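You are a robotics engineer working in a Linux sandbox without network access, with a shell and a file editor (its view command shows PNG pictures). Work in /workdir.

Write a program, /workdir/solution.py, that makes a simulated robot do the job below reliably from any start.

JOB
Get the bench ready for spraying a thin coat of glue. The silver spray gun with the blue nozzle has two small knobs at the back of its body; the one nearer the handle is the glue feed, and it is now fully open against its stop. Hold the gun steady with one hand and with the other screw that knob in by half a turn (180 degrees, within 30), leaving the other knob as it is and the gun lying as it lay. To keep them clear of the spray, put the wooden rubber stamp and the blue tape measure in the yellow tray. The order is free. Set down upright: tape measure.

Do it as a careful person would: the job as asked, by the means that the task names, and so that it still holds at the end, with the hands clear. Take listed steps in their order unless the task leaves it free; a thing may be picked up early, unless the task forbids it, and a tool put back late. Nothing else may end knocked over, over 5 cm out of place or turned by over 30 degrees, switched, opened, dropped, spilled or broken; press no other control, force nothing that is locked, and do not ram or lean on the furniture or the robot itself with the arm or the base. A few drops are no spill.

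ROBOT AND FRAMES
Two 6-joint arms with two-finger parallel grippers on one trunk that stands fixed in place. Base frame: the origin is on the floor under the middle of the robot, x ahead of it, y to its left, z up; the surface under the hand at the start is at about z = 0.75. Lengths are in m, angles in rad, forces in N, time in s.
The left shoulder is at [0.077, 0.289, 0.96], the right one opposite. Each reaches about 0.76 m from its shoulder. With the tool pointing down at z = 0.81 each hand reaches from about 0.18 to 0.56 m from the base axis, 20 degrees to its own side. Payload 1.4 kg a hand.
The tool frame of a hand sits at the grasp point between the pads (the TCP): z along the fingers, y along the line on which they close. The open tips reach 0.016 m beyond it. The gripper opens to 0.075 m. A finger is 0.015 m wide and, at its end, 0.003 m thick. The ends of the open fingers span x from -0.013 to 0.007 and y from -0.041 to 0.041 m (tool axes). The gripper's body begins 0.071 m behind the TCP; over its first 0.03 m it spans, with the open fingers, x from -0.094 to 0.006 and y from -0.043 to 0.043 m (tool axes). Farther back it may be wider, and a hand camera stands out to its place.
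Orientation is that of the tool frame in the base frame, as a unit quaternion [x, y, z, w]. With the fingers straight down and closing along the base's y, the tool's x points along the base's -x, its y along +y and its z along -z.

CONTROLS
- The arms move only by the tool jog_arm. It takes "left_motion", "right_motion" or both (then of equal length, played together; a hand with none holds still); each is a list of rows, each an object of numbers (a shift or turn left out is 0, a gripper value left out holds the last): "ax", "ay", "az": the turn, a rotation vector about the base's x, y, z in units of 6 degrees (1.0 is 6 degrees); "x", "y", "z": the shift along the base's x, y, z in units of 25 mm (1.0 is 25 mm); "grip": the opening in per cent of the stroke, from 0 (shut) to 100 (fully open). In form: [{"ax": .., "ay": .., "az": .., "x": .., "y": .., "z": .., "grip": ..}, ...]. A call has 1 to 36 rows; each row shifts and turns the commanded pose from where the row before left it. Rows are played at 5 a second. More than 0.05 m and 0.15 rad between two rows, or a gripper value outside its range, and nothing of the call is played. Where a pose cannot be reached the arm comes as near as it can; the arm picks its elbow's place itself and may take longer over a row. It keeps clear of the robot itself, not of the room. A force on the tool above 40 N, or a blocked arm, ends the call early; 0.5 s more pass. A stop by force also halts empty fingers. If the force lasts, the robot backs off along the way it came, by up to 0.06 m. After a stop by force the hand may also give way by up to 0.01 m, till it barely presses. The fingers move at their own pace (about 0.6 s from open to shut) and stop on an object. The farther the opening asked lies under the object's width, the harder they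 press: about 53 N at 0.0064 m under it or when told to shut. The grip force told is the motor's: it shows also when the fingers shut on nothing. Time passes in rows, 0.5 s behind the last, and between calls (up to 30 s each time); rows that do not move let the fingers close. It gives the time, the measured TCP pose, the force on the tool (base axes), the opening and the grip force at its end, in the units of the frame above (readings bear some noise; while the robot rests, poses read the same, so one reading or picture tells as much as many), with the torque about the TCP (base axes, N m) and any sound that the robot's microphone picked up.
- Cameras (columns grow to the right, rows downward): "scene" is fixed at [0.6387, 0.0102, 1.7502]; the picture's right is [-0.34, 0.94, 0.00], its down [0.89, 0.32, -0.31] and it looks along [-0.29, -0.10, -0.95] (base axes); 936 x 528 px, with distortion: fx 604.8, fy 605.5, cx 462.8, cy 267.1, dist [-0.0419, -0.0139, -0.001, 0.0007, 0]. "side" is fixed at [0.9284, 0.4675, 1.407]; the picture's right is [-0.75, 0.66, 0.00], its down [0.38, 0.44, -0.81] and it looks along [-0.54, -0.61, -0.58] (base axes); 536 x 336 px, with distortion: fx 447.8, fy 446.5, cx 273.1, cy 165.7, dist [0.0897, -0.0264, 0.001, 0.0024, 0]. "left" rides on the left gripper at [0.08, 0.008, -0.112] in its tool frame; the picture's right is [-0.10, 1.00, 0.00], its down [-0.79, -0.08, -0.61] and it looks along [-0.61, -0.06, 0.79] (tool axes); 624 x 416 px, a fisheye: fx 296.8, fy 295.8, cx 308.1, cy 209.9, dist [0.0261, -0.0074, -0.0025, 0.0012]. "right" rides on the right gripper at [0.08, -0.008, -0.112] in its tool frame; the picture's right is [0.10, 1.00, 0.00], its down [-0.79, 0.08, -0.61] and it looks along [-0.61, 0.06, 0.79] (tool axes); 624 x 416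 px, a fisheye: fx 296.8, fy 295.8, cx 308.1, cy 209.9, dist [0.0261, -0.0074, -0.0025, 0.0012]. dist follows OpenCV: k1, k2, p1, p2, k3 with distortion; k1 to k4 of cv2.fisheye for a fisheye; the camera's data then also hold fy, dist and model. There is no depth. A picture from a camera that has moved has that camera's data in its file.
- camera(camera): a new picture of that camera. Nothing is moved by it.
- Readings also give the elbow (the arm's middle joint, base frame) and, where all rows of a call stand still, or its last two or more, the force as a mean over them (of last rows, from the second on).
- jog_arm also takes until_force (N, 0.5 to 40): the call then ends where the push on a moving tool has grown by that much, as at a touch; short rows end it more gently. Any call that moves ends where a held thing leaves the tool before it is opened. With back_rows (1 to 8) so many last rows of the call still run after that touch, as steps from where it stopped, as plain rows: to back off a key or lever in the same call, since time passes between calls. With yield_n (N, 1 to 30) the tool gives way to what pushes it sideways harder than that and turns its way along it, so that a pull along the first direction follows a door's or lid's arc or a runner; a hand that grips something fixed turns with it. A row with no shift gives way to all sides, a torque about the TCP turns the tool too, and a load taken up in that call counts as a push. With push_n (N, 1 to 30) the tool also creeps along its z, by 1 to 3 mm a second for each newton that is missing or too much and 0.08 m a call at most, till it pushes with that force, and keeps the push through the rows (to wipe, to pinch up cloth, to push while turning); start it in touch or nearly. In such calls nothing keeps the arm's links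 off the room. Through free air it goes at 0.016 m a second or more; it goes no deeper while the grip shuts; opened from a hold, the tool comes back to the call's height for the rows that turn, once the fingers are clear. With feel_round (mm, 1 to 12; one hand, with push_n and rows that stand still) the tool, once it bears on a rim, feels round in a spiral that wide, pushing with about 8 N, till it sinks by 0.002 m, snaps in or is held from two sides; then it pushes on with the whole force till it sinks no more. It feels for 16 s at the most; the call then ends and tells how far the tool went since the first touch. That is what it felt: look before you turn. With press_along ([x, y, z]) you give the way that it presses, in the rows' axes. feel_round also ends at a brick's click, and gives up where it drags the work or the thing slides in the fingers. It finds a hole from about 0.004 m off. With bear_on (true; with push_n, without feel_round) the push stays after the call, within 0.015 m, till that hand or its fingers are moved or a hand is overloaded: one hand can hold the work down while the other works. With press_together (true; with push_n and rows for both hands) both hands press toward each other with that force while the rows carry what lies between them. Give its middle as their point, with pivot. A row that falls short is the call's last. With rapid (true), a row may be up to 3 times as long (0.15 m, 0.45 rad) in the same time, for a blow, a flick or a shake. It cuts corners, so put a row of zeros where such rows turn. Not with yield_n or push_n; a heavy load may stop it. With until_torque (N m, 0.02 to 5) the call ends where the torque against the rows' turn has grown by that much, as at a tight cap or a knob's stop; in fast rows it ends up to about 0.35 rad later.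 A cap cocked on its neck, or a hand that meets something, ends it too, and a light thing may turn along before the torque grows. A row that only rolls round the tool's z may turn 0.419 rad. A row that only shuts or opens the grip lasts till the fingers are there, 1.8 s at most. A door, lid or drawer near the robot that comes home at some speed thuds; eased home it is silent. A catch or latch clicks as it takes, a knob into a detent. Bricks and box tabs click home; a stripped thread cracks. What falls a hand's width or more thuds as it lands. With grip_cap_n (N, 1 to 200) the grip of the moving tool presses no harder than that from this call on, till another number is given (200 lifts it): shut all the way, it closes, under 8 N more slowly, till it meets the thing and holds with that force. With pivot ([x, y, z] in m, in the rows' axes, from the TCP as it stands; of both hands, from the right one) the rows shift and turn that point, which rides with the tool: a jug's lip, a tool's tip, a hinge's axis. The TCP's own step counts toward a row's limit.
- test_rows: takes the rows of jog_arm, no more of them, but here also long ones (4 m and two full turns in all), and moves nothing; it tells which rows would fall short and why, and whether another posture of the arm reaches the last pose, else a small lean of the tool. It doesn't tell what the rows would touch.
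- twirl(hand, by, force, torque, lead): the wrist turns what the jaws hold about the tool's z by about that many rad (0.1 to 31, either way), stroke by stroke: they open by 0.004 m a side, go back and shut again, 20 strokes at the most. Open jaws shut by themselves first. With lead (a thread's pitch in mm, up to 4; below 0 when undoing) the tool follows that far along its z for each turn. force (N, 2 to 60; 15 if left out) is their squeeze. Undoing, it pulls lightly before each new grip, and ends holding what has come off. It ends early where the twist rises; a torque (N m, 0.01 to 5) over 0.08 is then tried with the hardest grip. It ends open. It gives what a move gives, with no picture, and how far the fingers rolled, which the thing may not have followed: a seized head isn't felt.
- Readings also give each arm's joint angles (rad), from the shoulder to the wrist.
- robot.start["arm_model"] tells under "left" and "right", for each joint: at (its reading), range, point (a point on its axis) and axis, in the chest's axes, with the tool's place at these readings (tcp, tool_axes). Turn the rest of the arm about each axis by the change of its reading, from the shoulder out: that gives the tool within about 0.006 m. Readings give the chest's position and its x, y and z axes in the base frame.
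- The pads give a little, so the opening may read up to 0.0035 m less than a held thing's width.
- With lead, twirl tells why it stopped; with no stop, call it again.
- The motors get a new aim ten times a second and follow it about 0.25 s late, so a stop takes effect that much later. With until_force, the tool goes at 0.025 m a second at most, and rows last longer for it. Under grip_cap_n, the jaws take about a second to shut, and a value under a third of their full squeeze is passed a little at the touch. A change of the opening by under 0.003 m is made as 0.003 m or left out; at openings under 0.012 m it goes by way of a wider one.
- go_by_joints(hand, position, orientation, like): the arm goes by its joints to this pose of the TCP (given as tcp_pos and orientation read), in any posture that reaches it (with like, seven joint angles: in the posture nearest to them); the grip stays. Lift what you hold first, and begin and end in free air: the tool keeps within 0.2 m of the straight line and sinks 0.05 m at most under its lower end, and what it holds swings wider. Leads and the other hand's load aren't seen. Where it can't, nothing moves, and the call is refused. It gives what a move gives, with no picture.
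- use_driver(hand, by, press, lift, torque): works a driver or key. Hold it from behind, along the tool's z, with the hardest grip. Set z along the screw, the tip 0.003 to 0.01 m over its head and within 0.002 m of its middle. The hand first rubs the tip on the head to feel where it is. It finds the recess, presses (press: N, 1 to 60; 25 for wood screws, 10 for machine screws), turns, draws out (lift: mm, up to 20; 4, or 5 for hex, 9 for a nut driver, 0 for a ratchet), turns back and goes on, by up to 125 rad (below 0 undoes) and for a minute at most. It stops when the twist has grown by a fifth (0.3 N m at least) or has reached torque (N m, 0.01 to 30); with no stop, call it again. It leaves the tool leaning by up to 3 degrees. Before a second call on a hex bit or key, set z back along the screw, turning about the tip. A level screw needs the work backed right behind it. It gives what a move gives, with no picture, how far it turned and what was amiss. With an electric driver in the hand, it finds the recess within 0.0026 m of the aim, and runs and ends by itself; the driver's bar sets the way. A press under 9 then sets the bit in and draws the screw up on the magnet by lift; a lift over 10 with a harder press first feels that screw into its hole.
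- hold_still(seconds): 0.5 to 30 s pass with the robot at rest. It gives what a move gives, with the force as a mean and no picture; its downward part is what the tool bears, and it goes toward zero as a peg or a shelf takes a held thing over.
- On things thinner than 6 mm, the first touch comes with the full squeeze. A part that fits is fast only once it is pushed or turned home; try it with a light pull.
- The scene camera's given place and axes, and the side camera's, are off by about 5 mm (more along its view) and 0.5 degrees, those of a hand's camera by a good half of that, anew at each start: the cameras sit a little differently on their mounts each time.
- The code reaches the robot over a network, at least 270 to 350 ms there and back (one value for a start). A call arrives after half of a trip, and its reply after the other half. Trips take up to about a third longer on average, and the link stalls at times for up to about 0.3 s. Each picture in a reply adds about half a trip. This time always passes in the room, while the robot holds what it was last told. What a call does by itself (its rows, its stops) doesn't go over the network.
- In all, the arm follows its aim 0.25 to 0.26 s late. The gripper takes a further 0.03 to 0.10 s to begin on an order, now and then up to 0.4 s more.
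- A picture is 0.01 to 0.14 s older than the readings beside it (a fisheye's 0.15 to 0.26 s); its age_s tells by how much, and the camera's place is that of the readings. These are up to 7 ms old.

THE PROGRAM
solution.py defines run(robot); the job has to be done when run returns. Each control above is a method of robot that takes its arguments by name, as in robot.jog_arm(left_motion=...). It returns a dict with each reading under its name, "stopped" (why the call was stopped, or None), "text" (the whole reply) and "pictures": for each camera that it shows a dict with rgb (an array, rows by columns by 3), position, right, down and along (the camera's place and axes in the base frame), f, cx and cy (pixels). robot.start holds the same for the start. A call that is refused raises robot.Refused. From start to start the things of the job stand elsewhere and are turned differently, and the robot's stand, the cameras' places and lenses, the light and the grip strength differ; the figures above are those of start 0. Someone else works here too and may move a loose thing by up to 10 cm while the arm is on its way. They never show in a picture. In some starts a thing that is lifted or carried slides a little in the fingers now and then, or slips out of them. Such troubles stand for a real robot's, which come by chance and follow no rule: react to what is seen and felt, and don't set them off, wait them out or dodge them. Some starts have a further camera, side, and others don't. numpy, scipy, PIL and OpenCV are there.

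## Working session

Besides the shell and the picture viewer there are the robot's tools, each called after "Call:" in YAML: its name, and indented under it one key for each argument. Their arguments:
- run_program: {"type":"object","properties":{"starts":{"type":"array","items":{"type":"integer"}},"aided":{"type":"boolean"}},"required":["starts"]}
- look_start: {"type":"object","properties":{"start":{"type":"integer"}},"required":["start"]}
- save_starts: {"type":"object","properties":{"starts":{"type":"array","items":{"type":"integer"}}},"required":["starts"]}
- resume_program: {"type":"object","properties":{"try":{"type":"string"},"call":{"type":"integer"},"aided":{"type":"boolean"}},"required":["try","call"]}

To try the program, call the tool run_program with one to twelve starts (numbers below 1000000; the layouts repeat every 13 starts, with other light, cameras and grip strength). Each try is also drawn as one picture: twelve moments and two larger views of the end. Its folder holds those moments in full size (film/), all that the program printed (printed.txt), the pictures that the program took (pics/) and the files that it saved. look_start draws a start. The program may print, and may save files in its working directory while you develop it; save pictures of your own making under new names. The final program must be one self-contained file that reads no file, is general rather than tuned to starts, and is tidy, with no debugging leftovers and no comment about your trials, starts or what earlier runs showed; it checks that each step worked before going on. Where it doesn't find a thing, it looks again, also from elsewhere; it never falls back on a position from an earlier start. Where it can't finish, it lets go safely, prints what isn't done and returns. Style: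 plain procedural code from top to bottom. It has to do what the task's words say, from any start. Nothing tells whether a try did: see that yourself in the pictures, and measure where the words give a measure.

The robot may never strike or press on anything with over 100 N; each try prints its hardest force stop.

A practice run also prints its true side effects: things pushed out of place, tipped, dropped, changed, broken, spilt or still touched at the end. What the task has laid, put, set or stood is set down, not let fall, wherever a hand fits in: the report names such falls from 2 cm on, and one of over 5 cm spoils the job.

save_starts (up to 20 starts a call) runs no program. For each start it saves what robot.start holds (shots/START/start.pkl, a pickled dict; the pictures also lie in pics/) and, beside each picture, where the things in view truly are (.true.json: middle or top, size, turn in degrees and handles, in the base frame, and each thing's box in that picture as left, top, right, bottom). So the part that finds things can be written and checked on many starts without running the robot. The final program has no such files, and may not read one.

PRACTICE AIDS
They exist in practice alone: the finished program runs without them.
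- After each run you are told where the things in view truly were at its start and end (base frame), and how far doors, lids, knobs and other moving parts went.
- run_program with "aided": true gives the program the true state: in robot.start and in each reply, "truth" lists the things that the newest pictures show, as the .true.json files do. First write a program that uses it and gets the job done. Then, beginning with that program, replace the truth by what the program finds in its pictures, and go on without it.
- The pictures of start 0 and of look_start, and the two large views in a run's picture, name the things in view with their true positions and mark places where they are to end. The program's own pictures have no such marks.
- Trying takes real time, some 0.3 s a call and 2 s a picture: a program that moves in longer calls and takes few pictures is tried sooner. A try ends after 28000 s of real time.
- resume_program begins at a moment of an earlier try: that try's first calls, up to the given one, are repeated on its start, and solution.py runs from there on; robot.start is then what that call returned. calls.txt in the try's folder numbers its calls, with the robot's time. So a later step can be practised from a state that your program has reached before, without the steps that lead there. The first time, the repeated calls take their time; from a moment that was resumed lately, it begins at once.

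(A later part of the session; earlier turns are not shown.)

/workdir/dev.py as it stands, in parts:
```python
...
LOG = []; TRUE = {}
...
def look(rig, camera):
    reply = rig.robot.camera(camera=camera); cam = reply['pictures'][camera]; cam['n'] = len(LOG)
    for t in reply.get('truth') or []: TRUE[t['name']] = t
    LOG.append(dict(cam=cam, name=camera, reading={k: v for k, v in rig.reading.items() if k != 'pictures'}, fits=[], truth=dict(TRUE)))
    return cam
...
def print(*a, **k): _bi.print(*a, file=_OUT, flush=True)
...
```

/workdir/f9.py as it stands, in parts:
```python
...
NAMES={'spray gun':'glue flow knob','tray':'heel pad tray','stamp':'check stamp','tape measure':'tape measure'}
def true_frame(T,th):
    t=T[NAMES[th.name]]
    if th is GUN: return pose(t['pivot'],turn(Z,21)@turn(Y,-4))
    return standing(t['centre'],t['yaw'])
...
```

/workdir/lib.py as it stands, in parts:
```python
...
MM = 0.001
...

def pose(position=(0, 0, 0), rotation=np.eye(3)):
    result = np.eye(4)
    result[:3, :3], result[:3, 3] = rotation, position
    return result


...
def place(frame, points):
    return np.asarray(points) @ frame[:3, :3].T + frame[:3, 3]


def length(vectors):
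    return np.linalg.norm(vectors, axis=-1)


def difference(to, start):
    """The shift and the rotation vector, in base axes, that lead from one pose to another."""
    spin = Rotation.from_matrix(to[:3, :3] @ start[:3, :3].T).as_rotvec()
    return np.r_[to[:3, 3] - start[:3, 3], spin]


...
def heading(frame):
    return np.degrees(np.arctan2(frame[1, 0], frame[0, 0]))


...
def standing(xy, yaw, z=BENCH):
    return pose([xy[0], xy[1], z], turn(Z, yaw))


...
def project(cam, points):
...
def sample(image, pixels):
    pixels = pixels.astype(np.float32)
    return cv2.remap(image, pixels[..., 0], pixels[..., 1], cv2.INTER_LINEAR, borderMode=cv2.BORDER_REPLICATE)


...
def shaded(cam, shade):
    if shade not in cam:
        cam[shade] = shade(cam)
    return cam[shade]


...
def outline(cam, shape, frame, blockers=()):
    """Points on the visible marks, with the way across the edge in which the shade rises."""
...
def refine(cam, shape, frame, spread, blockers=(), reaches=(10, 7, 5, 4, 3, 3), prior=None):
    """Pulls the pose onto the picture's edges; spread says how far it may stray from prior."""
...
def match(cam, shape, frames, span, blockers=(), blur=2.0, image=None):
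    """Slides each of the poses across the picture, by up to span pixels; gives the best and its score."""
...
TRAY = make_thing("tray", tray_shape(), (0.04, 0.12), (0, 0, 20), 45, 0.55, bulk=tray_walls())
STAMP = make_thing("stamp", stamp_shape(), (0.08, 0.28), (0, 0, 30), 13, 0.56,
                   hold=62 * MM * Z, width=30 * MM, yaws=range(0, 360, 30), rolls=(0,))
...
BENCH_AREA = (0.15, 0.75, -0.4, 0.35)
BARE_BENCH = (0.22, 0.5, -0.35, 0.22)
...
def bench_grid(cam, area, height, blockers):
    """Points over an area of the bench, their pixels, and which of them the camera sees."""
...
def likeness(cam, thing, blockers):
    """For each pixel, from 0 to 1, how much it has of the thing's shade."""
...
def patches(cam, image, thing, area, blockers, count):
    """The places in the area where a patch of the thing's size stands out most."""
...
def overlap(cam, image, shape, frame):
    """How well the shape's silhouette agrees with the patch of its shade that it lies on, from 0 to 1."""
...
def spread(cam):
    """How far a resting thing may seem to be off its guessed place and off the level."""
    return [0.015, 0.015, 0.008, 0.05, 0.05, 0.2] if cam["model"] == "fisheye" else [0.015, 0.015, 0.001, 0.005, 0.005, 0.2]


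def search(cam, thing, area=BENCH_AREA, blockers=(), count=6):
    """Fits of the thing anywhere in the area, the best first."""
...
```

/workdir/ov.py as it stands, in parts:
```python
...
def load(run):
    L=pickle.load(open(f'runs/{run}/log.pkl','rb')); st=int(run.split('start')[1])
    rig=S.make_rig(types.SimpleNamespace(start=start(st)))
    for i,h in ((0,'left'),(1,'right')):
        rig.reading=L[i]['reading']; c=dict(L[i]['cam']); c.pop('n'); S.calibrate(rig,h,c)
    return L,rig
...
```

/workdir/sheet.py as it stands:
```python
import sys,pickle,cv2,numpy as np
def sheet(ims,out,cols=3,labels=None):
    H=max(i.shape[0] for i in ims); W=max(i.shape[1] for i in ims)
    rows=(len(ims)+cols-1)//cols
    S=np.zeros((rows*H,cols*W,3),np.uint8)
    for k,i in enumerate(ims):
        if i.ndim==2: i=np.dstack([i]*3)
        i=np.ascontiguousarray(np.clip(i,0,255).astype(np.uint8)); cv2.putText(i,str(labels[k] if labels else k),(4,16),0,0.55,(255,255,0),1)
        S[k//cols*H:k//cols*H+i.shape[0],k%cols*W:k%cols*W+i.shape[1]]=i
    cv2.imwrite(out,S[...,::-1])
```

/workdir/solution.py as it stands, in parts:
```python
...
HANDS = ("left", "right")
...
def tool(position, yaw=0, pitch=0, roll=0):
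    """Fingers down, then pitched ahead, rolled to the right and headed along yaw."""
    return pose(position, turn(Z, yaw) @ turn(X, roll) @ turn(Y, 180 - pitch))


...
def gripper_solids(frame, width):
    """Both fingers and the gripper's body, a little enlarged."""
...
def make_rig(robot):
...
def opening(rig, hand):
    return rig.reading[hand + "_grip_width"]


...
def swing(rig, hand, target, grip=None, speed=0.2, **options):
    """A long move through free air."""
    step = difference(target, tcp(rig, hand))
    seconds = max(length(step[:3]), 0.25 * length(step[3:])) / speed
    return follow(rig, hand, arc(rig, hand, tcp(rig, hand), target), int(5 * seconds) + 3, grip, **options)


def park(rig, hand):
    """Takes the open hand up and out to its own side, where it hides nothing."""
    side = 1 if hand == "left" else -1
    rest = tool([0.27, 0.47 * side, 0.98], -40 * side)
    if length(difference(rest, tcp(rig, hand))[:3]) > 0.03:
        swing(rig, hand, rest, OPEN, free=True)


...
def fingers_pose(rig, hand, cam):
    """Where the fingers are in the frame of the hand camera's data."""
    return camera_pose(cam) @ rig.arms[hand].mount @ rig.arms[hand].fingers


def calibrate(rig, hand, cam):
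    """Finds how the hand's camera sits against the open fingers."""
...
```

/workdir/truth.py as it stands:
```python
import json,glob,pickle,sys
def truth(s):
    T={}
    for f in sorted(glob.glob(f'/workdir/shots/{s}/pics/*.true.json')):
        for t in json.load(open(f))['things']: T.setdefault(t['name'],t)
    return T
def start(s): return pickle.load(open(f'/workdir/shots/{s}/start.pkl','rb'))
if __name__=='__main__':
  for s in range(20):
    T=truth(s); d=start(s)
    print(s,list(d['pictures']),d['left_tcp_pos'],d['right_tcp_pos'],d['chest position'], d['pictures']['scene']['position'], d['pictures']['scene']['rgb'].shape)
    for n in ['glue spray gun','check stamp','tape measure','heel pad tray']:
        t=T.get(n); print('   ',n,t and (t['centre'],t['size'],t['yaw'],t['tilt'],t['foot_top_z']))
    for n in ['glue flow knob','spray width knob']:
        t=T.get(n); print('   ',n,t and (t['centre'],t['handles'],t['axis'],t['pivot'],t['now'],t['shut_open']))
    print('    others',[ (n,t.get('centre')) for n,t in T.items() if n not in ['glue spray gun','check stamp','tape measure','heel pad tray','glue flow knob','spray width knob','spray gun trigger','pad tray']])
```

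Call:
save_starts:
  starts: [220,221,222,223,224,225,226,227,228,229,230,231,232,233,234,235,236,237,238,239]

```text
shots/220: start.pkl, pics/000_scene.true.json, pics/000_right.true.json, pics/000_left.true.json, pics/000_side.true.json
shots/221: start.pkl, pics/000_scene.true.json, pics/000_right.true.json, pics/000_left.true.json, pics/000_side.true.json
shots/222: start.pkl, pics/000_scene.true.json, pics/000_right.true.json, pics/000_left.true.json, pics/000_side.true.json
shots/223: start.pkl, pics/000_scene.true.json, pics/000_right.true.json, pics/000_left.true.json, pics/000_side.true.json
shots/224: start.pkl, pics/000_scene.true.json, pics/000_right.true.json, pics/000_left.true.json, pics/000_side.true.json
shots/225: start.pkl, pics/000_scene.true.json, pics/000_right.true.json, pics/000_left.true.json, pics/000_side.true.json
shots/226: start.pkl, pics/000_scene.true.json, pics/000_right.true.json, pics/000_left.true.json, pics/000_side.true.json
shots/227: start.pkl, pics/000_scene.true.json, pics/000_right.true.json, pics/000_left.true.json, pics/000_side.true.json
shots/228: start.pkl, pics/000_scene.true.json, pics/000_right.true.json, pics/000_left.true.json, pics/000_side.true.json
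shots/229: start.pkl, pics/000_scene.true.json, pics/000_right.true.json, pics/000_left.true.json, pics/000_side.true.json
shots/230: start.pkl, pics/000_scene.true.json, pics/000_right.true.json, pics/000_left.true.json, pics/000_side.true.json
shots/231: start.pkl, pics/000_scene.true.json, pics/000_right.true.json, pics/000_left.true.json, pics/000_side.true.json
shots/232: start.pkl, pics/000_scene.true.json, pics/000_right.true.json, pics/000_left.true.json, pics/000_side.true.json
shots/233: start.pkl, pics/000_scene.true.json, pics/000_right.true.json, pics/000_left.true.json, pics/000_side.true.json
shots/234: start.pkl, pics/000_scene.true.json, pics/000_right.true.json, pics/000_left.true.json, pics/000_side.true.json
shots/235: start.pkl, pics/000_scene.true.json, pics/000_right.true.json, pics/000_left.true.json, pics/000_side.true.json
shots/236: start.pkl, pics/000_scene.true.json, pics/000_right.true.json, pics/000_left.true.json, pics/000_side.true.json
shots/237: start.pkl, pics/000_scene.true.json, pics/000_right.true.json, pics/000_left.true.json, pics/000_side.true.json
shots/238: start.pkl, pics/000_scene.true.json, pics/000_right.true.json, pics/000_left.true.json, pics/000_side.true.json
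shots/239: start.pkl, pics/000_scene.true.json, pics/000_right.true.json, pics/000_left.true.json, pics/000_side.true.json
```

```bash
cd /workdir && cat > g4.py <<'E'
import pickle,sys,numpy as np,cv2,glob,json
from lib import *
import truth
from sheet import sheet
from f9 import NAMES,true_frame
S=list(range(20))+list(range(200,240))
def items(th,camname='scene'):
    for s in S:
        d=truth.start(s); T=truth.truth(s)
        if NAMES[th.name] not in T or camname not in d['pictures']: continue
        yield s,d['pictures'][camname],true_frame(T,th)
if __name__=='__main__':
    ims=[];lab=[]
    for s,cam,F in items(STAMP):
        c=project(cam,place(F,[[0,0,0.035]]))[0]; R=40
        x0,y0=int(c[0]-R),int(c[1]-R)
        ims.append(cv2.resize(np.clip(cam['rgb'][y0:y0+2*R,x0:x0+2*R]*1.2,0,255),None,fx=1.6,fy=1.6,interpolation=cv2.INTER_CUBIC)); lab.append(s)
    sheet(ims,'v/a.png',10,lab)
    print([s for s in S if 'side' not in truth.start(s)['pictures']])
E
python3 g4.py
```

```text
[]
```

View /workdir/v/a.png

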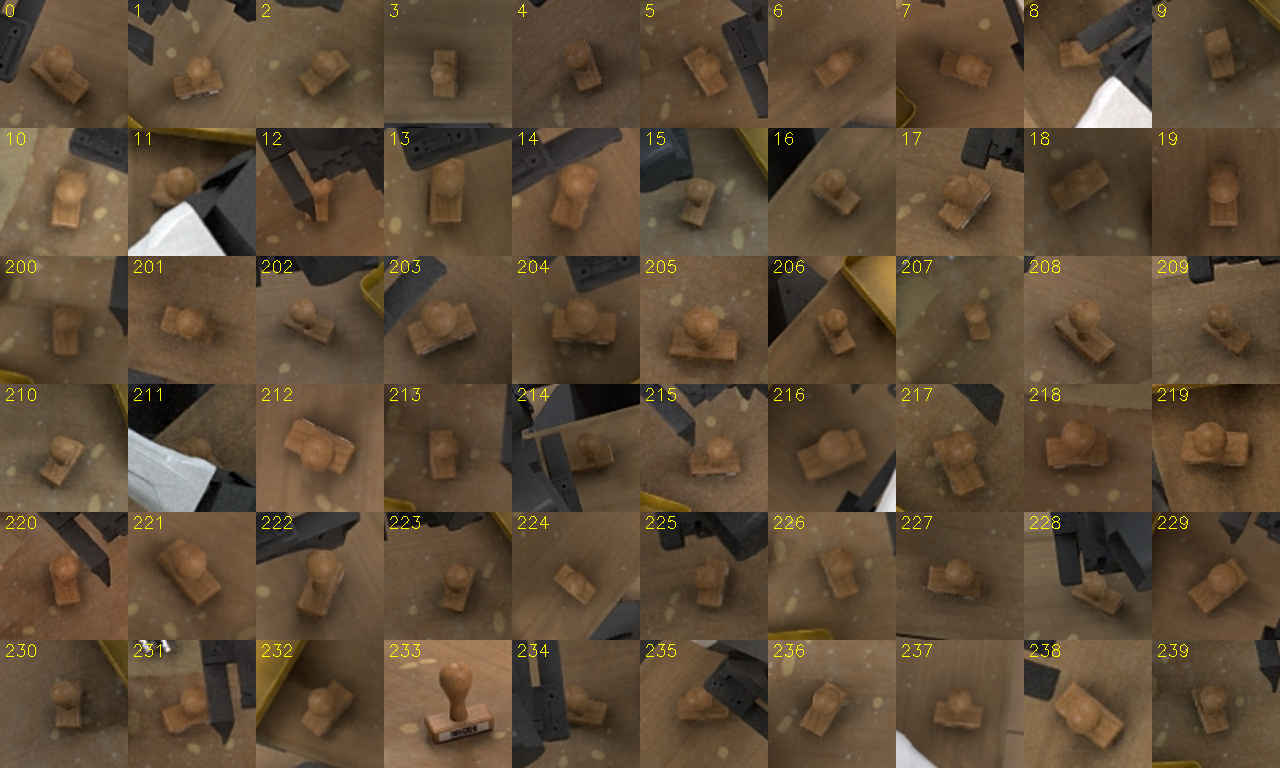

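```bash
cd /workdir && cat > g5.py <<'E'
import pickle,sys,numpy as np,cv2,time
import lib
from lib import *
from g4 import items
HID={'stamp':{8,11,12,211,214,231,234,235,228}}
def evaluate(th,camname='scene',extra=(),fn=None):
    G=[];B=[];out=[]
    t0=time.time()
    for s,cam,F in list(items(th,camname))+list(extra):
        if camname=='scene' and s in HID.get(th.name,()): continue
        fits=(fn or lib.search)(cam,th)
        lim=0.025 if camname in('scene','side') else 0.05
        near=lambda g: length((g.frame[:3,3]-F[:3,3])[:2])<lim
        good=[g for g in fits if near(g)]; bad=[g for g in fits if not near(g)]
        g=good[0].score if good else 0; b=bad[0].score if bad else 0
        dy=(heading(good[0].frame)-heading(F)+90)%180-90 if good else 0
        G.append(g);B.append(b)
        if g<th.sure+0.04 or b>th.sure-0.04 or abs(dy)>12: out.append('%s: %.2f/%.2f y%d'%(s,g,b,dy))
    print(th.name,camname,'good',np.percentile(G,[0,10,50]).round(2),'bad',np.percentile(B,[50,90,100]).round(2),'%.0fs'%(time.time()-t0)); print('  ',', '.join(out))
def runs(th,names,i=2):
    from f9 import true_frame
    import truth
    for r in names:
        L=pickle.load(open(f'runs/{r}/log.pkl','rb')); s=int(r.split('start')[1])
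        yield r,L[i]['cam'],true_frame(truth.truth(s%13),th)
if __name__=='__main__':
    evaluate(STAMP,extra=list(runs(STAMP,['017_start51'])))
    evaluate(STAMP,'side')
E
python3 g5.py
```

```text
stamp scene good [0.  0.6 0.8] bad [0.4 0.5 0.7] 17s
   204: 0.00/0.74 y0, 216: 0.00/0.52 y0, 221: 0.79/0.56 y1, 232: 0.53/0.51 y4, 233: 0.00/0.44 y0, 017_start51: 0.00/0.40 y0
stamp side good [0.  0.3 0.7] bad [0.5 0.6 0.9] 13s
   0: 0.00/0.40 y0, 3: 0.51/0.36 y-2, 4: 0.00/0.47 y0, 6: 0.89/0.89 y8, 7: 0.76/0.59 y-1, 9: 0.00/0.50 y0, 12: 0.76/0.53 y6, 13: 0.76/0.55 y6, 14: 0.67/0.37 y17, 16: 0.00/0.57 y0, 17: 0.79/0.55 y7, 18: 0.58/0.59 y-8, 19: 0.64/0.80 y-25, 204: 0.72/0.61 y3, 206: 0.55/0.41 y0, 207: 0.68/0.28 y-16, 208: 0.71/0.55 y0, 210: 0.00/0.71 y0, 212: 0.66/0.68 y-1, 213: 0.77/0.52 y-9, 215: 0.75/0.60 y0, 216: 0.72/0.59 y0, 217: 0.00/0.51 y0, 219: 0.65/0.61 y-7, 220: 0.64/0.38 y-33, 221: 0.77/0.61 y0, 222: 0.83/0.61 y-1, 225: 0.46/0.42 y21, 230: 0.35/0.37 y54, 233: 0.72/0.57 y-1, 238: 0.72/0.61 y-1, 239: 0.51/0.47 y-11
```

```bash
cd /workdir && cat > g6.py <<'E'
from g5 import *
def silhouette_of(cam,shape,frame):
    s=np.zeros(cam['rgb'].shape[:2],np.uint8)
    for body in shape.bodies:
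        cv2.fillConvexPoly(s, cv2.convexHull(np.int32(project(cam, place(frame, body)).round())), 1)
    return s
def ncc(cam,image,shape,frame,m=15):
    s=silhouette_of(cam,shape,frame)
    margin=m*MM*cam['f']/length(frame[:3,3]-cam['position'])
    near=cv2.distanceTransform(1-s,cv2.DIST_L2,3)<margin
    a,b=s[near].astype(float),image[near]
    if a.size<10 or a.std()==0 or b.std()==0: return 0
    return np.corrcoef(a,b)[0,1]
def make(mode,band,m=15,spanmm=None,use='ncc'):
  def search2(cam, thing, area=BENCH_AREA, blockers=(), count=6):
    hard = likeness(cam, thing, blockers)
    old=thing.band; thing.band=band; soft=likeness(cam,thing,blockers); thing.band=old
    fits = []
    for point, rest in product(patches(cam, hard, thing, area, blockers, count), thing.rests):
        scale = cam["f"] / length(point - cam["position"])
        blur = max(1.2, 0.1 * thing.size * scale)
        centred = pose(-place(rest, thing.patch) * [1, 1, 0]) @ rest
        frames = [standing(point, yaw) @ centred for yaw in range(0, thing.period, 10)]
        im={'raw':None,'soft':0.3*soft,'hard':0.3*hard}[mode]
        start, _ = match(cam, thing.shape, frames, (spanmm*MM if spanmm else 8 * MM + thing.size / 2) * scale, blockers, blur, im)
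        fit = refine(cam, thing.shape, start, spread(cam), blockers, [max(3, k * blur) for k in (3, 2, 1.5, 1, 1)])
        filled = ncc(cam, soft, thing.shape, fit.frame,m) if use=='ncc' else overlap(cam,hard,thing.shape,fit.frame)
        fit.score = (fit.support + filled) / 2 * min(1, fit.share / 0.6)
        fits.append(fit)
    return sorted(fits, key=lambda fit: -fit.score)
  return search2
if __name__=='__main__':
  ex=list(runs(STAMP,['017_start51']))
  for a in [('raw',(0,0.25),15,24),('soft',(0,0.25),15,24),('soft',(0.0,0.25),25,24),('hard',(0.08,0.28),25,24)]:
    print(a); evaluate(STAMP,extra=ex,fn=make(*a))
E
python3 g6.py
```

```text
('raw', (0, 0.25), 15, 24)
stamp scene good [0.  0.7 0.8] bad [0.5 0.6 0.7] 19s
   2: 0.73/0.71 y11, 14: 0.92/0.65 y-3, 16: 0.80/0.55 y-4, 17: 0.74/0.55 y1, 204: 0.00/0.70 y0, 210: 0.84/0.54 y6, 216: 0.00/0.52 y0, 222: 0.94/0.64 y-1, 225: 0.80/0.60 y0, 232: 0.60/0.55 y3, 233: 0.00/0.44 y0, 017_start51: 0.65/0.35 y-32
('soft', (0, 0.25), 15, 24)
stamp scene good [0.  0.7 0.8] bad [0.5 0.6 0.7] 19s
   2: 0.73/0.71 y11, 14: 0.92/0.65 y-3, 15: 0.87/0.55 y-2, 16: 0.79/0.55 y-4, 17: 0.74/0.54 y1, 204: 0.00/0.70 y0, 210: 0.86/0.56 y0, 216: 0.00/0.52 y0, 221: 0.79/0.58 y1, 222: 0.94/0.65 y-1, 225: 0.80/0.60 y0, 232: 0.60/0.55 y3, 233: 0.00/0.48 y0, 238: 0.78/0.53 y0, 017_start51: 0.65/0.36 y-26
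('soft', (0.0, 0.25), 25, 24)
stamp scene good [0.  0.7 0.8] bad [0.5 0.6 0.7] 18s
   2: 0.74/0.70 y11, 9: 0.72/0.52 y-11, 14: 0.93/0.67 y-3, 15: 0.87/0.53 y-2, 16: 0.79/0.57 y-4, 17: 0.75/0.54 y1, 204: 0.00/0.66 y0, 210: 0.85/0.54 y0, 216: 0.00/0.50 y0, 219: 0.59/0.47 y0, 221: 0.79/0.57 y1, 222: 0.95/0.67 y-1, 225: 0.81/0.57 y0, 232: 0.57/0.55 y3, 233: 0.00/0.52 y0, 238: 0.78/0.56 y0, 017_start51: 0.67/0.37 y-26
('hard', (0.08, 0.28), 25, 24)
stamp scene good [0.  0.7 0.8] bad [0.5 0.6 0.7] 19s
   2: 0.77/0.55 y11, 14: 0.94/0.63 y-3, 15: 0.89/0.52 y-2, 204: 0.00/0.66 y0, 210: 0.87/0.54 y6, 216: 0.00/0.56 y0, 221: 0.81/0.58 y1, 222: 0.94/0.64 y-1, 232: 0.60/0.54 y3, 233: 0.00/0.51 y0
```

```bash
cd /workdir && cat > g7.py <<'E'
from g6 import *
from sheet import sheet
ims=[];lab=[]
fn=make('soft',(0,0.25),25,24)
for s,cam,F in items(STAMP):
    if s not in (204,216,233,2,222,232,219): continue
    fits=fn(cam,STAMP); lk=likeness(cam,STAMP,[])
    print(s,F[:2,3]*1000,[('%.2f %.2f'%(f.score,f.support),(f.frame[:2,3]*1000).round().tolist(),round(heading(f.frame))) for f in fits[:3]])
    for f in fits[:2]:
      c=project(cam,place(f.frame,[[0,0,0.03]]))[0]; R=40; z=2.5
      x0,y0=max(0,int(c[0]-R)),max(0,int(c[1]-R))
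      m=outline(cam,STAMP.shape,f.frame)
      for k,im in enumerate((np.clip(cam['rgb']*1.2,0,255),np.dstack([np.clip(128+300*(shaded(cam,wooden)-np.median(shaded(cam,wooden)[y0:y0+2*R,x0:x0+2*R])),0,255)]*3))):
        pic=np.ascontiguousarray(cv2.resize(im[y0:y0+2*R,x0:x0+2*R].astype(np.uint8),None,fx=z,fy=z,interpolation=cv2.INTER_CUBIC))
        if k==1:
          for p in m.pixels: cv2.circle(pic,tuple(np.round((p-[x0,y0]+.5)*z-.5).astype(int).tolist()),1,(0,255,0),-1)
        ims.append(pic); lab.append(f'{s} {f.score:.2f}')
sheet(ims,'v/a.png',8,lab)
E
python3 g7.py
```

```text
2 [ 390. -107.] [('0.74 0.63', [392.0, -104.0], 164), ('0.70 0.72', [178.0, 297.0], 11), ('0.42 0.40', [491.0, 274.0], 90)]
204 [ 380. -139.] [('0.66 0.62', [167.0, -315.0], 2), ('0.51 0.46', [693.0, -25.0], 144), ('0.50 0.45', [764.0, -15.0], 162)]
216 [ 306. -194.] [('0.50 0.52', [173.0, -246.0], 90), ('0.49 0.50', [454.0, -363.0], -1), ('0.47 0.42', [690.0, -16.0], 27)]
219 [263.  -6.] [('0.59 0.51', [262.0, 1.0], 160), ('0.47 0.43', [487.0, 272.0], 92), ('0.43 0.40', [489.0, 294.0], 92)]
222 [ 304. -244.] [('0.95 0.99', [304.0, -248.0], 41), ('0.94 0.97', [306.0, -243.0], 42), ('0.67 0.60', [547.0, 173.0], 89)]
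232 [263.  -6.] [('0.57 0.41', [264.0, -10.0], 163), ('0.55 0.53', [490.0, 261.0], 92), ('0.55 0.37', [267.0, -8.0], 157)]
233 [ 423. -204.] [('0.52 0.44', [394.0, -223.0], 67), ('0.44 0.32', [530.0, 271.0], 63), ('0.31 0.22', [554.0, 185.0], 80)]
```

View /workdir/v/a.png

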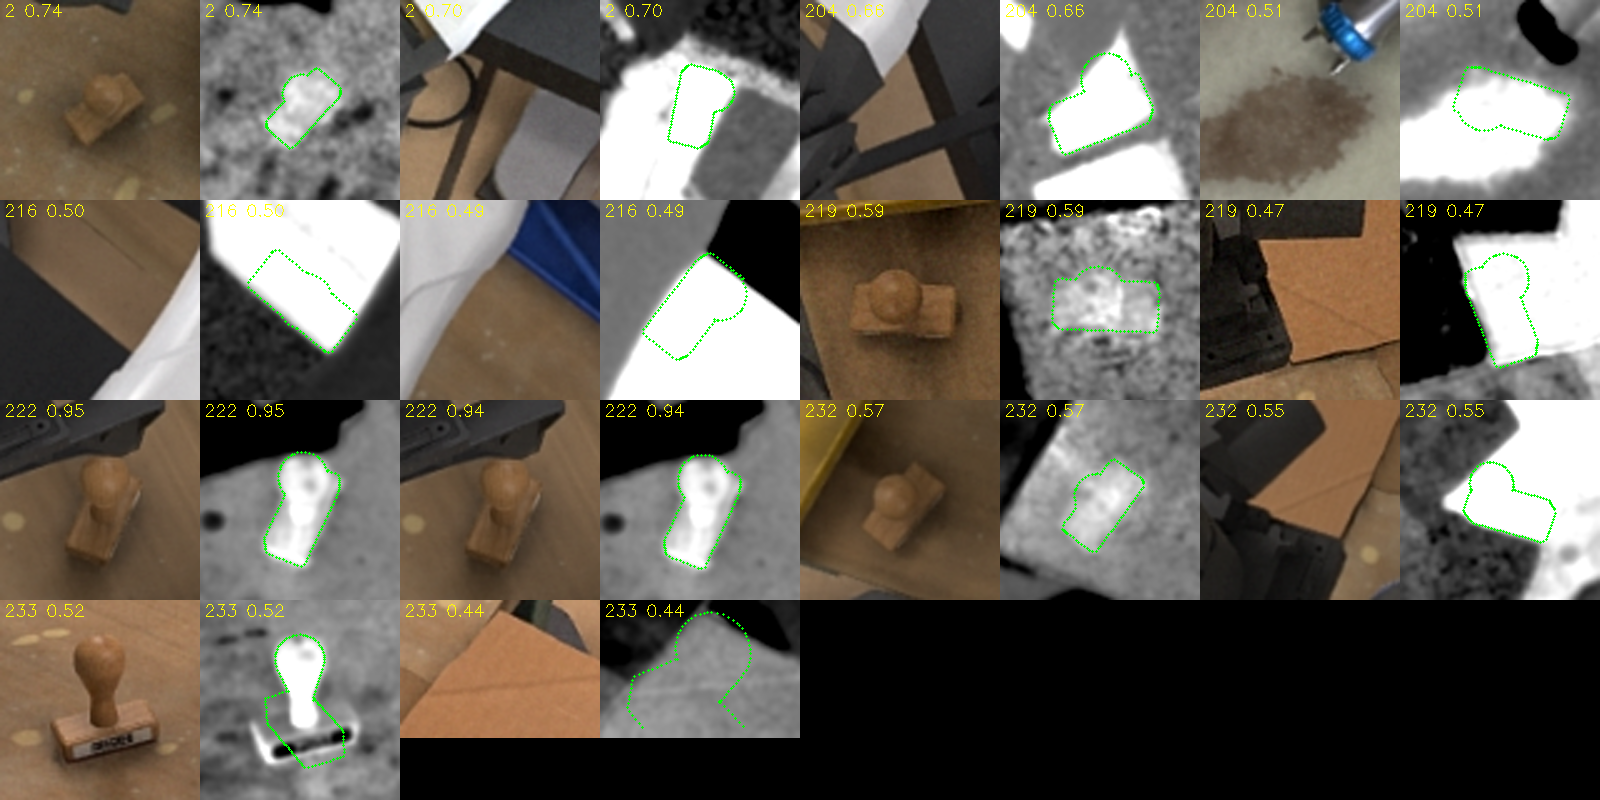

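```bash
cd /workdir && cat > g8.py <<'E'
import pickle,sys,numpy as np,cv2
from lib import *
from sheet import sheet
ims=[];lab=[]
for r,i in eval(sys.argv[1]):
    L=pickle.load(open(f'runs/{r}/log.pkl','rb')); cam=L[i]['cam']
    fits=search(cam,TRAY); lk=likeness(cam,TRAY,[])
    print(r,i,[('%.2f %.2f'%(f.score,f.support),(f.frame[:2,3]*1000).round().tolist(),round(heading(f.frame))) for f in fits[:3]])
    c=project(cam,place(fits[0].frame,[[0,0,0.03]]))[0]; R=100; z=2
    x0,y0=max(0,int(c[0]-R)),max(0,int(c[1]-R))
    m=outline(cam,TRAY.shape,fits[0].frame)
    for k,im in enumerate((np.clip(cam['rgb']*1.2,0,255),np.dstack([lk*255]*3))):
        pic=np.ascontiguousarray(cv2.resize(im[y0:y0+2*R,x0:x0+2*R].astype(np.uint8),None,fx=z,fy=z,interpolation=cv2.INTER_CUBIC))
        if k==1:
          for p in m.pixels: cv2.circle(pic,tuple(np.round((p-[x0,y0]+.5)*z-.5).astype(int).tolist()),1,(0,255,0),-1)
        ims.append(pic); lab.append(f'{r[4:]} {i}')
sheet(ims,'v/a.png',4,lab)
E
python3 g8.py "[('017_start46',18),('017_start50',14)]"
```

```text
017_start46 18 [('0.56 0.53', [351.0, -40.0], 35), ('0.10 0.12', [655.0, -210.0], 122)]
017_start50 14 [('0.69 0.78', [307.0, 156.0], 79), ('0.10 0.12', [650.0, -199.0], 123)]
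```

View /workdir/v/a.png

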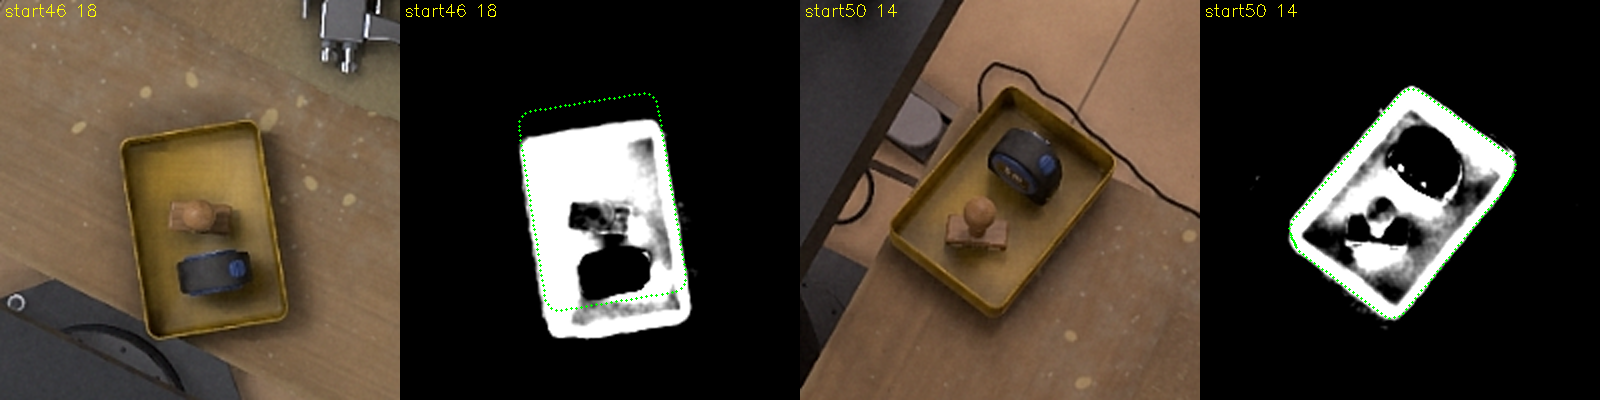

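```bash
cd /workdir && cat > g6.py <<'E'
from g5 import *
from scipy.ndimage import binary_fill_holes
def relief(cam,thing,blockers):
    image = shaded(cam, thing.shape.shade)
    _, pixels, seen = bench_grid(cam, BARE_BENCH, 0, blockers)
    values = np.sort(sample(image, pixels)[seen] if seen.sum() > 300 else image.ravel())
    third = len(values) // 3
    return image-values[np.argmin(values[third:] - values[:-third]) + third // 2]
def ramp(im,band): return np.clip((im-band[0])/(band[1]-band[0]),0,1)
def overlap2(cam, image, shape, frame,mg):
    silhouette = np.zeros(image.shape, np.uint8)
    for body in shape.bodies:
        cv2.fillConvexPoly(silhouette, cv2.convexHull(np.int32(project(cam, place(frame, body)).round())), 1)
    inside = silhouette > 0
    margin = mg * MM * cam["f"] / length(frame[:3, 3] - cam["position"])
    shown = (image > 0.5) & (cv2.distanceTransform(1 - silhouette, cv2.DIST_L2, 3) < margin)
    labels = cv2.connectedComponents(np.uint8(shown))[1]
    patch = binary_fill_holes(np.isin(labels, np.unique(labels[inside & shown])))
    return (patch & inside).sum() / max((patch | inside).sum(), 1)
def make(band,nband,count=8,mg=20,matchon='both',close=0):
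  def search2(cam, thing, area=BENCH_AREA, blockers=()):
    r=relief(cam,thing,blockers); like=ramp(r,band)
    odd=ramp(-r,nband)*(1-likeness(cam,TRAY,blockers)) if nband else 0*like
    both=np.maximum(like,odd)
    fits = []
    for point, rest in product(patches(cam, like, thing, area, blockers, count), thing.rests):
        scale = cam["f"] / length(point - cam["position"])
        blur = max(1.2, 0.1 * thing.size * scale)
        centred = pose(-place(rest, thing.patch) * [1, 1, 0]) @ rest
        frames = [standing(point, yaw) @ centred for yaw in range(0, thing.period, 10)]
        start, _ = match(cam, thing.shape, frames, (12 * MM + thing.size) * scale, blockers, blur, 0.3*(both if matchon=='both' else like))
        fit = refine(cam, thing.shape, start, spread(cam), blockers, [max(3, k * blur) for k in (3, 2, 1.5, 1, 1)])
        b=both
        if close: b=cv2.morphologyEx(both,cv2.MORPH_CLOSE,np.ones((close,close)))
        filled = overlap2(cam,b,thing.shape,fit.frame,mg)
        fit.score = (fit.support + filled) / 2 * min(1, fit.share / 0.6)
        fits.append(fit)
    return sorted(fits, key=lambda fit: -fit.score)
  return search2
if __name__=='__main__':
  ex=list(runs(STAMP,['017_start51']))
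  for a in [((0.02,0.2),(0.1,0.3),10,20,'both',5),((0.02,0.2),(0.1,0.3),10,20,'like',5),((0.05,0.22),(0.2,0.4),10,30,'like',5)]:
    print(a); evaluate(STAMP,extra=ex,fn=make(*a))
E
python3 g6.py
```

```text
((0.02, 0.2), (0.1, 0.3), 10, 20, 'both', 5)
stamp scene good [0.  0.6 0.7] bad [0.5 0.5 0.6] 47s
   14: 0.78/0.59 y-3, 204: 0.00/0.63 y0, 213: 0.79/0.54 y0, 216: 0.00/0.50 y0, 219: 0.48/0.41 y0, 221: 0.74/0.53 y1, 222: 0.82/0.59 y-1, 225: 0.73/0.54 y0, 232: 0.47/0.46 y0, 233: 0.00/0.50 y0
((0.02, 0.2), (0.1, 0.3), 10, 20, 'like', 5)
stamp scene good [0.  0.6 0.7] bad [0.5 0.5 0.6] 43s
   2: 0.60/0.57 y11, 14: 0.78/0.59 y-3, 204: 0.00/0.63 y0, 213: 0.79/0.54 y0, 216: 0.00/0.50 y0, 219: 0.48/0.46 y0, 221: 0.74/0.53 y1, 222: 0.82/0.59 y-1, 225: 0.73/0.54 y0, 232: 0.47/0.46 y0, 233: 0.00/0.49 y0
((0.05, 0.22), (0.2, 0.4), 10, 30, 'like', 5)
stamp scene good [0.  0.6 0.8] bad [0.4 0.5 0.6] 41s
   13: 0.59/0.43 y-4, 204: 0.00/0.59 y0, 216: 0.00/0.45 y0, 219: 0.49/0.43 y0, 222: 0.76/0.53 y-1, 232: 0.46/0.41 y0, 233: 0.00/0.47 y0
```

```bash
cd /workdir && cat > g7.py <<'E'
from g6 import *
from sheet import sheet
ims=[];lab=[]
for s,cam,F in items(STAMP):
    if s not in (204,216,233,232): continue
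    r=relief(cam,STAMP,[]); 
    f=refine(cam,STAMP.shape,F,spread(cam)); print(s,f.support,difference(f.frame,F)[:3]*1000,cam['position'],cam['f'],cam['rgb'].shape)
    c=project(cam,place(F,[[0,0,0.03]]))[0]; R=60; z=3
    x0,y0=max(0,int(c[0]-R)),max(0,int(c[1]-R))
    for k,im in enumerate((np.clip(cam['rgb']*1.2,0,255),np.dstack([np.clip(128+300*r,0,255)]*3))):
        m=outline(cam,STAMP.shape,f.frame if k else F)
        pic=np.ascontiguousarray(cv2.resize(im[y0:y0+2*R,x0:x0+2*R].astype(np.uint8),None,fx=z,fy=z,interpolation=cv2.INTER_CUBIC))
        for p in m.pixels: cv2.circle(pic,tuple(np.round((p-[x0,y0]+.5)*z-.5).astype(int).tolist()),1,(0,255,0),-1)
        ims.append(pic); lab.append(f'{s}')
sheet(ims,'v/a.png',4,lab)
E
python3 g7.py
```

```text
204 0.8843146583934238 [-6.   0.9  0. ] [0.4 0.1 1.8] 671.4 (528, 936, 3)
216 0.5674383790971408 [-2.  -2.4  0. ] [ 0.2 -0.2  1.7] 635.4 (528, 936, 3)
232 0.3957409360781326 [ 1.4 -2.1  0. ] [ 0.2 -0.1  1.8] 566.6 (528, 936, 3)
233 0.6877863020613325 [-5.1  5.7  0. ] [1.  0.4 1.4] 684.9 (528, 936, 3)
```

View /workdir/v/a.png

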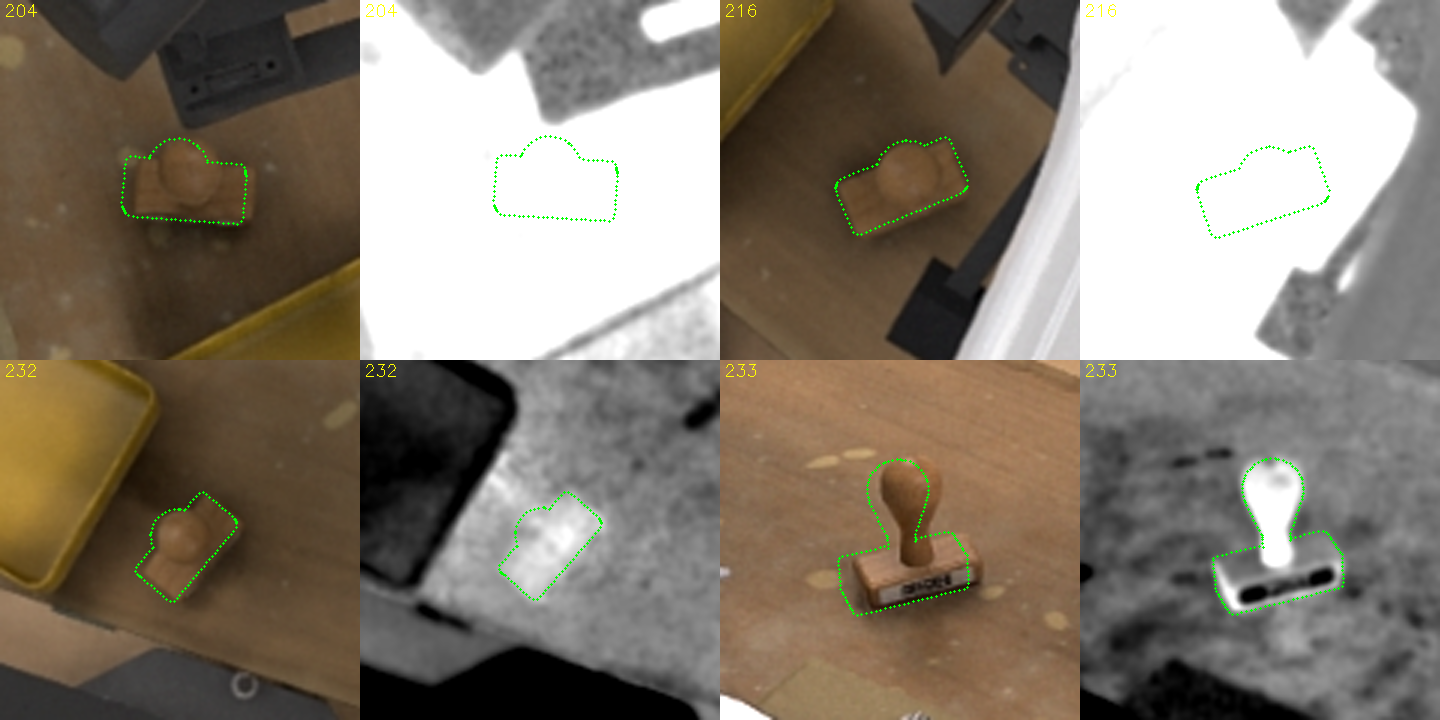

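```bash
cd /workdir && cp solution.py solution_017.py && cat > x6.py <<'E'

def _run(robot):
    rig = make_rig(robot)
    for hand in HANDS:
        park(rig, hand)
        print(calibrate(rig, hand, look(rig, hand)))
    for camera in ("scene", "side"):
        look(rig, camera)
    for hand, side in zip(HANDS, (1, -1)):
        for x, y in ((0.3, 0.2), (0.3, 0.04), (0.46, 0.08)):
            swing(rig, hand, tool([x, y * side, 0.95], -20 * side), free=True)
            cam = look(rig, hand)
            LOG[-1]['blockers'] = gripper_solids(fingers_pose(rig, hand, cam), opening(rig, hand))
        park(rig, hand)
E
cat src/[a-z]_*.py dev.py x6.py > solution.py
```

```text
(no output)
```

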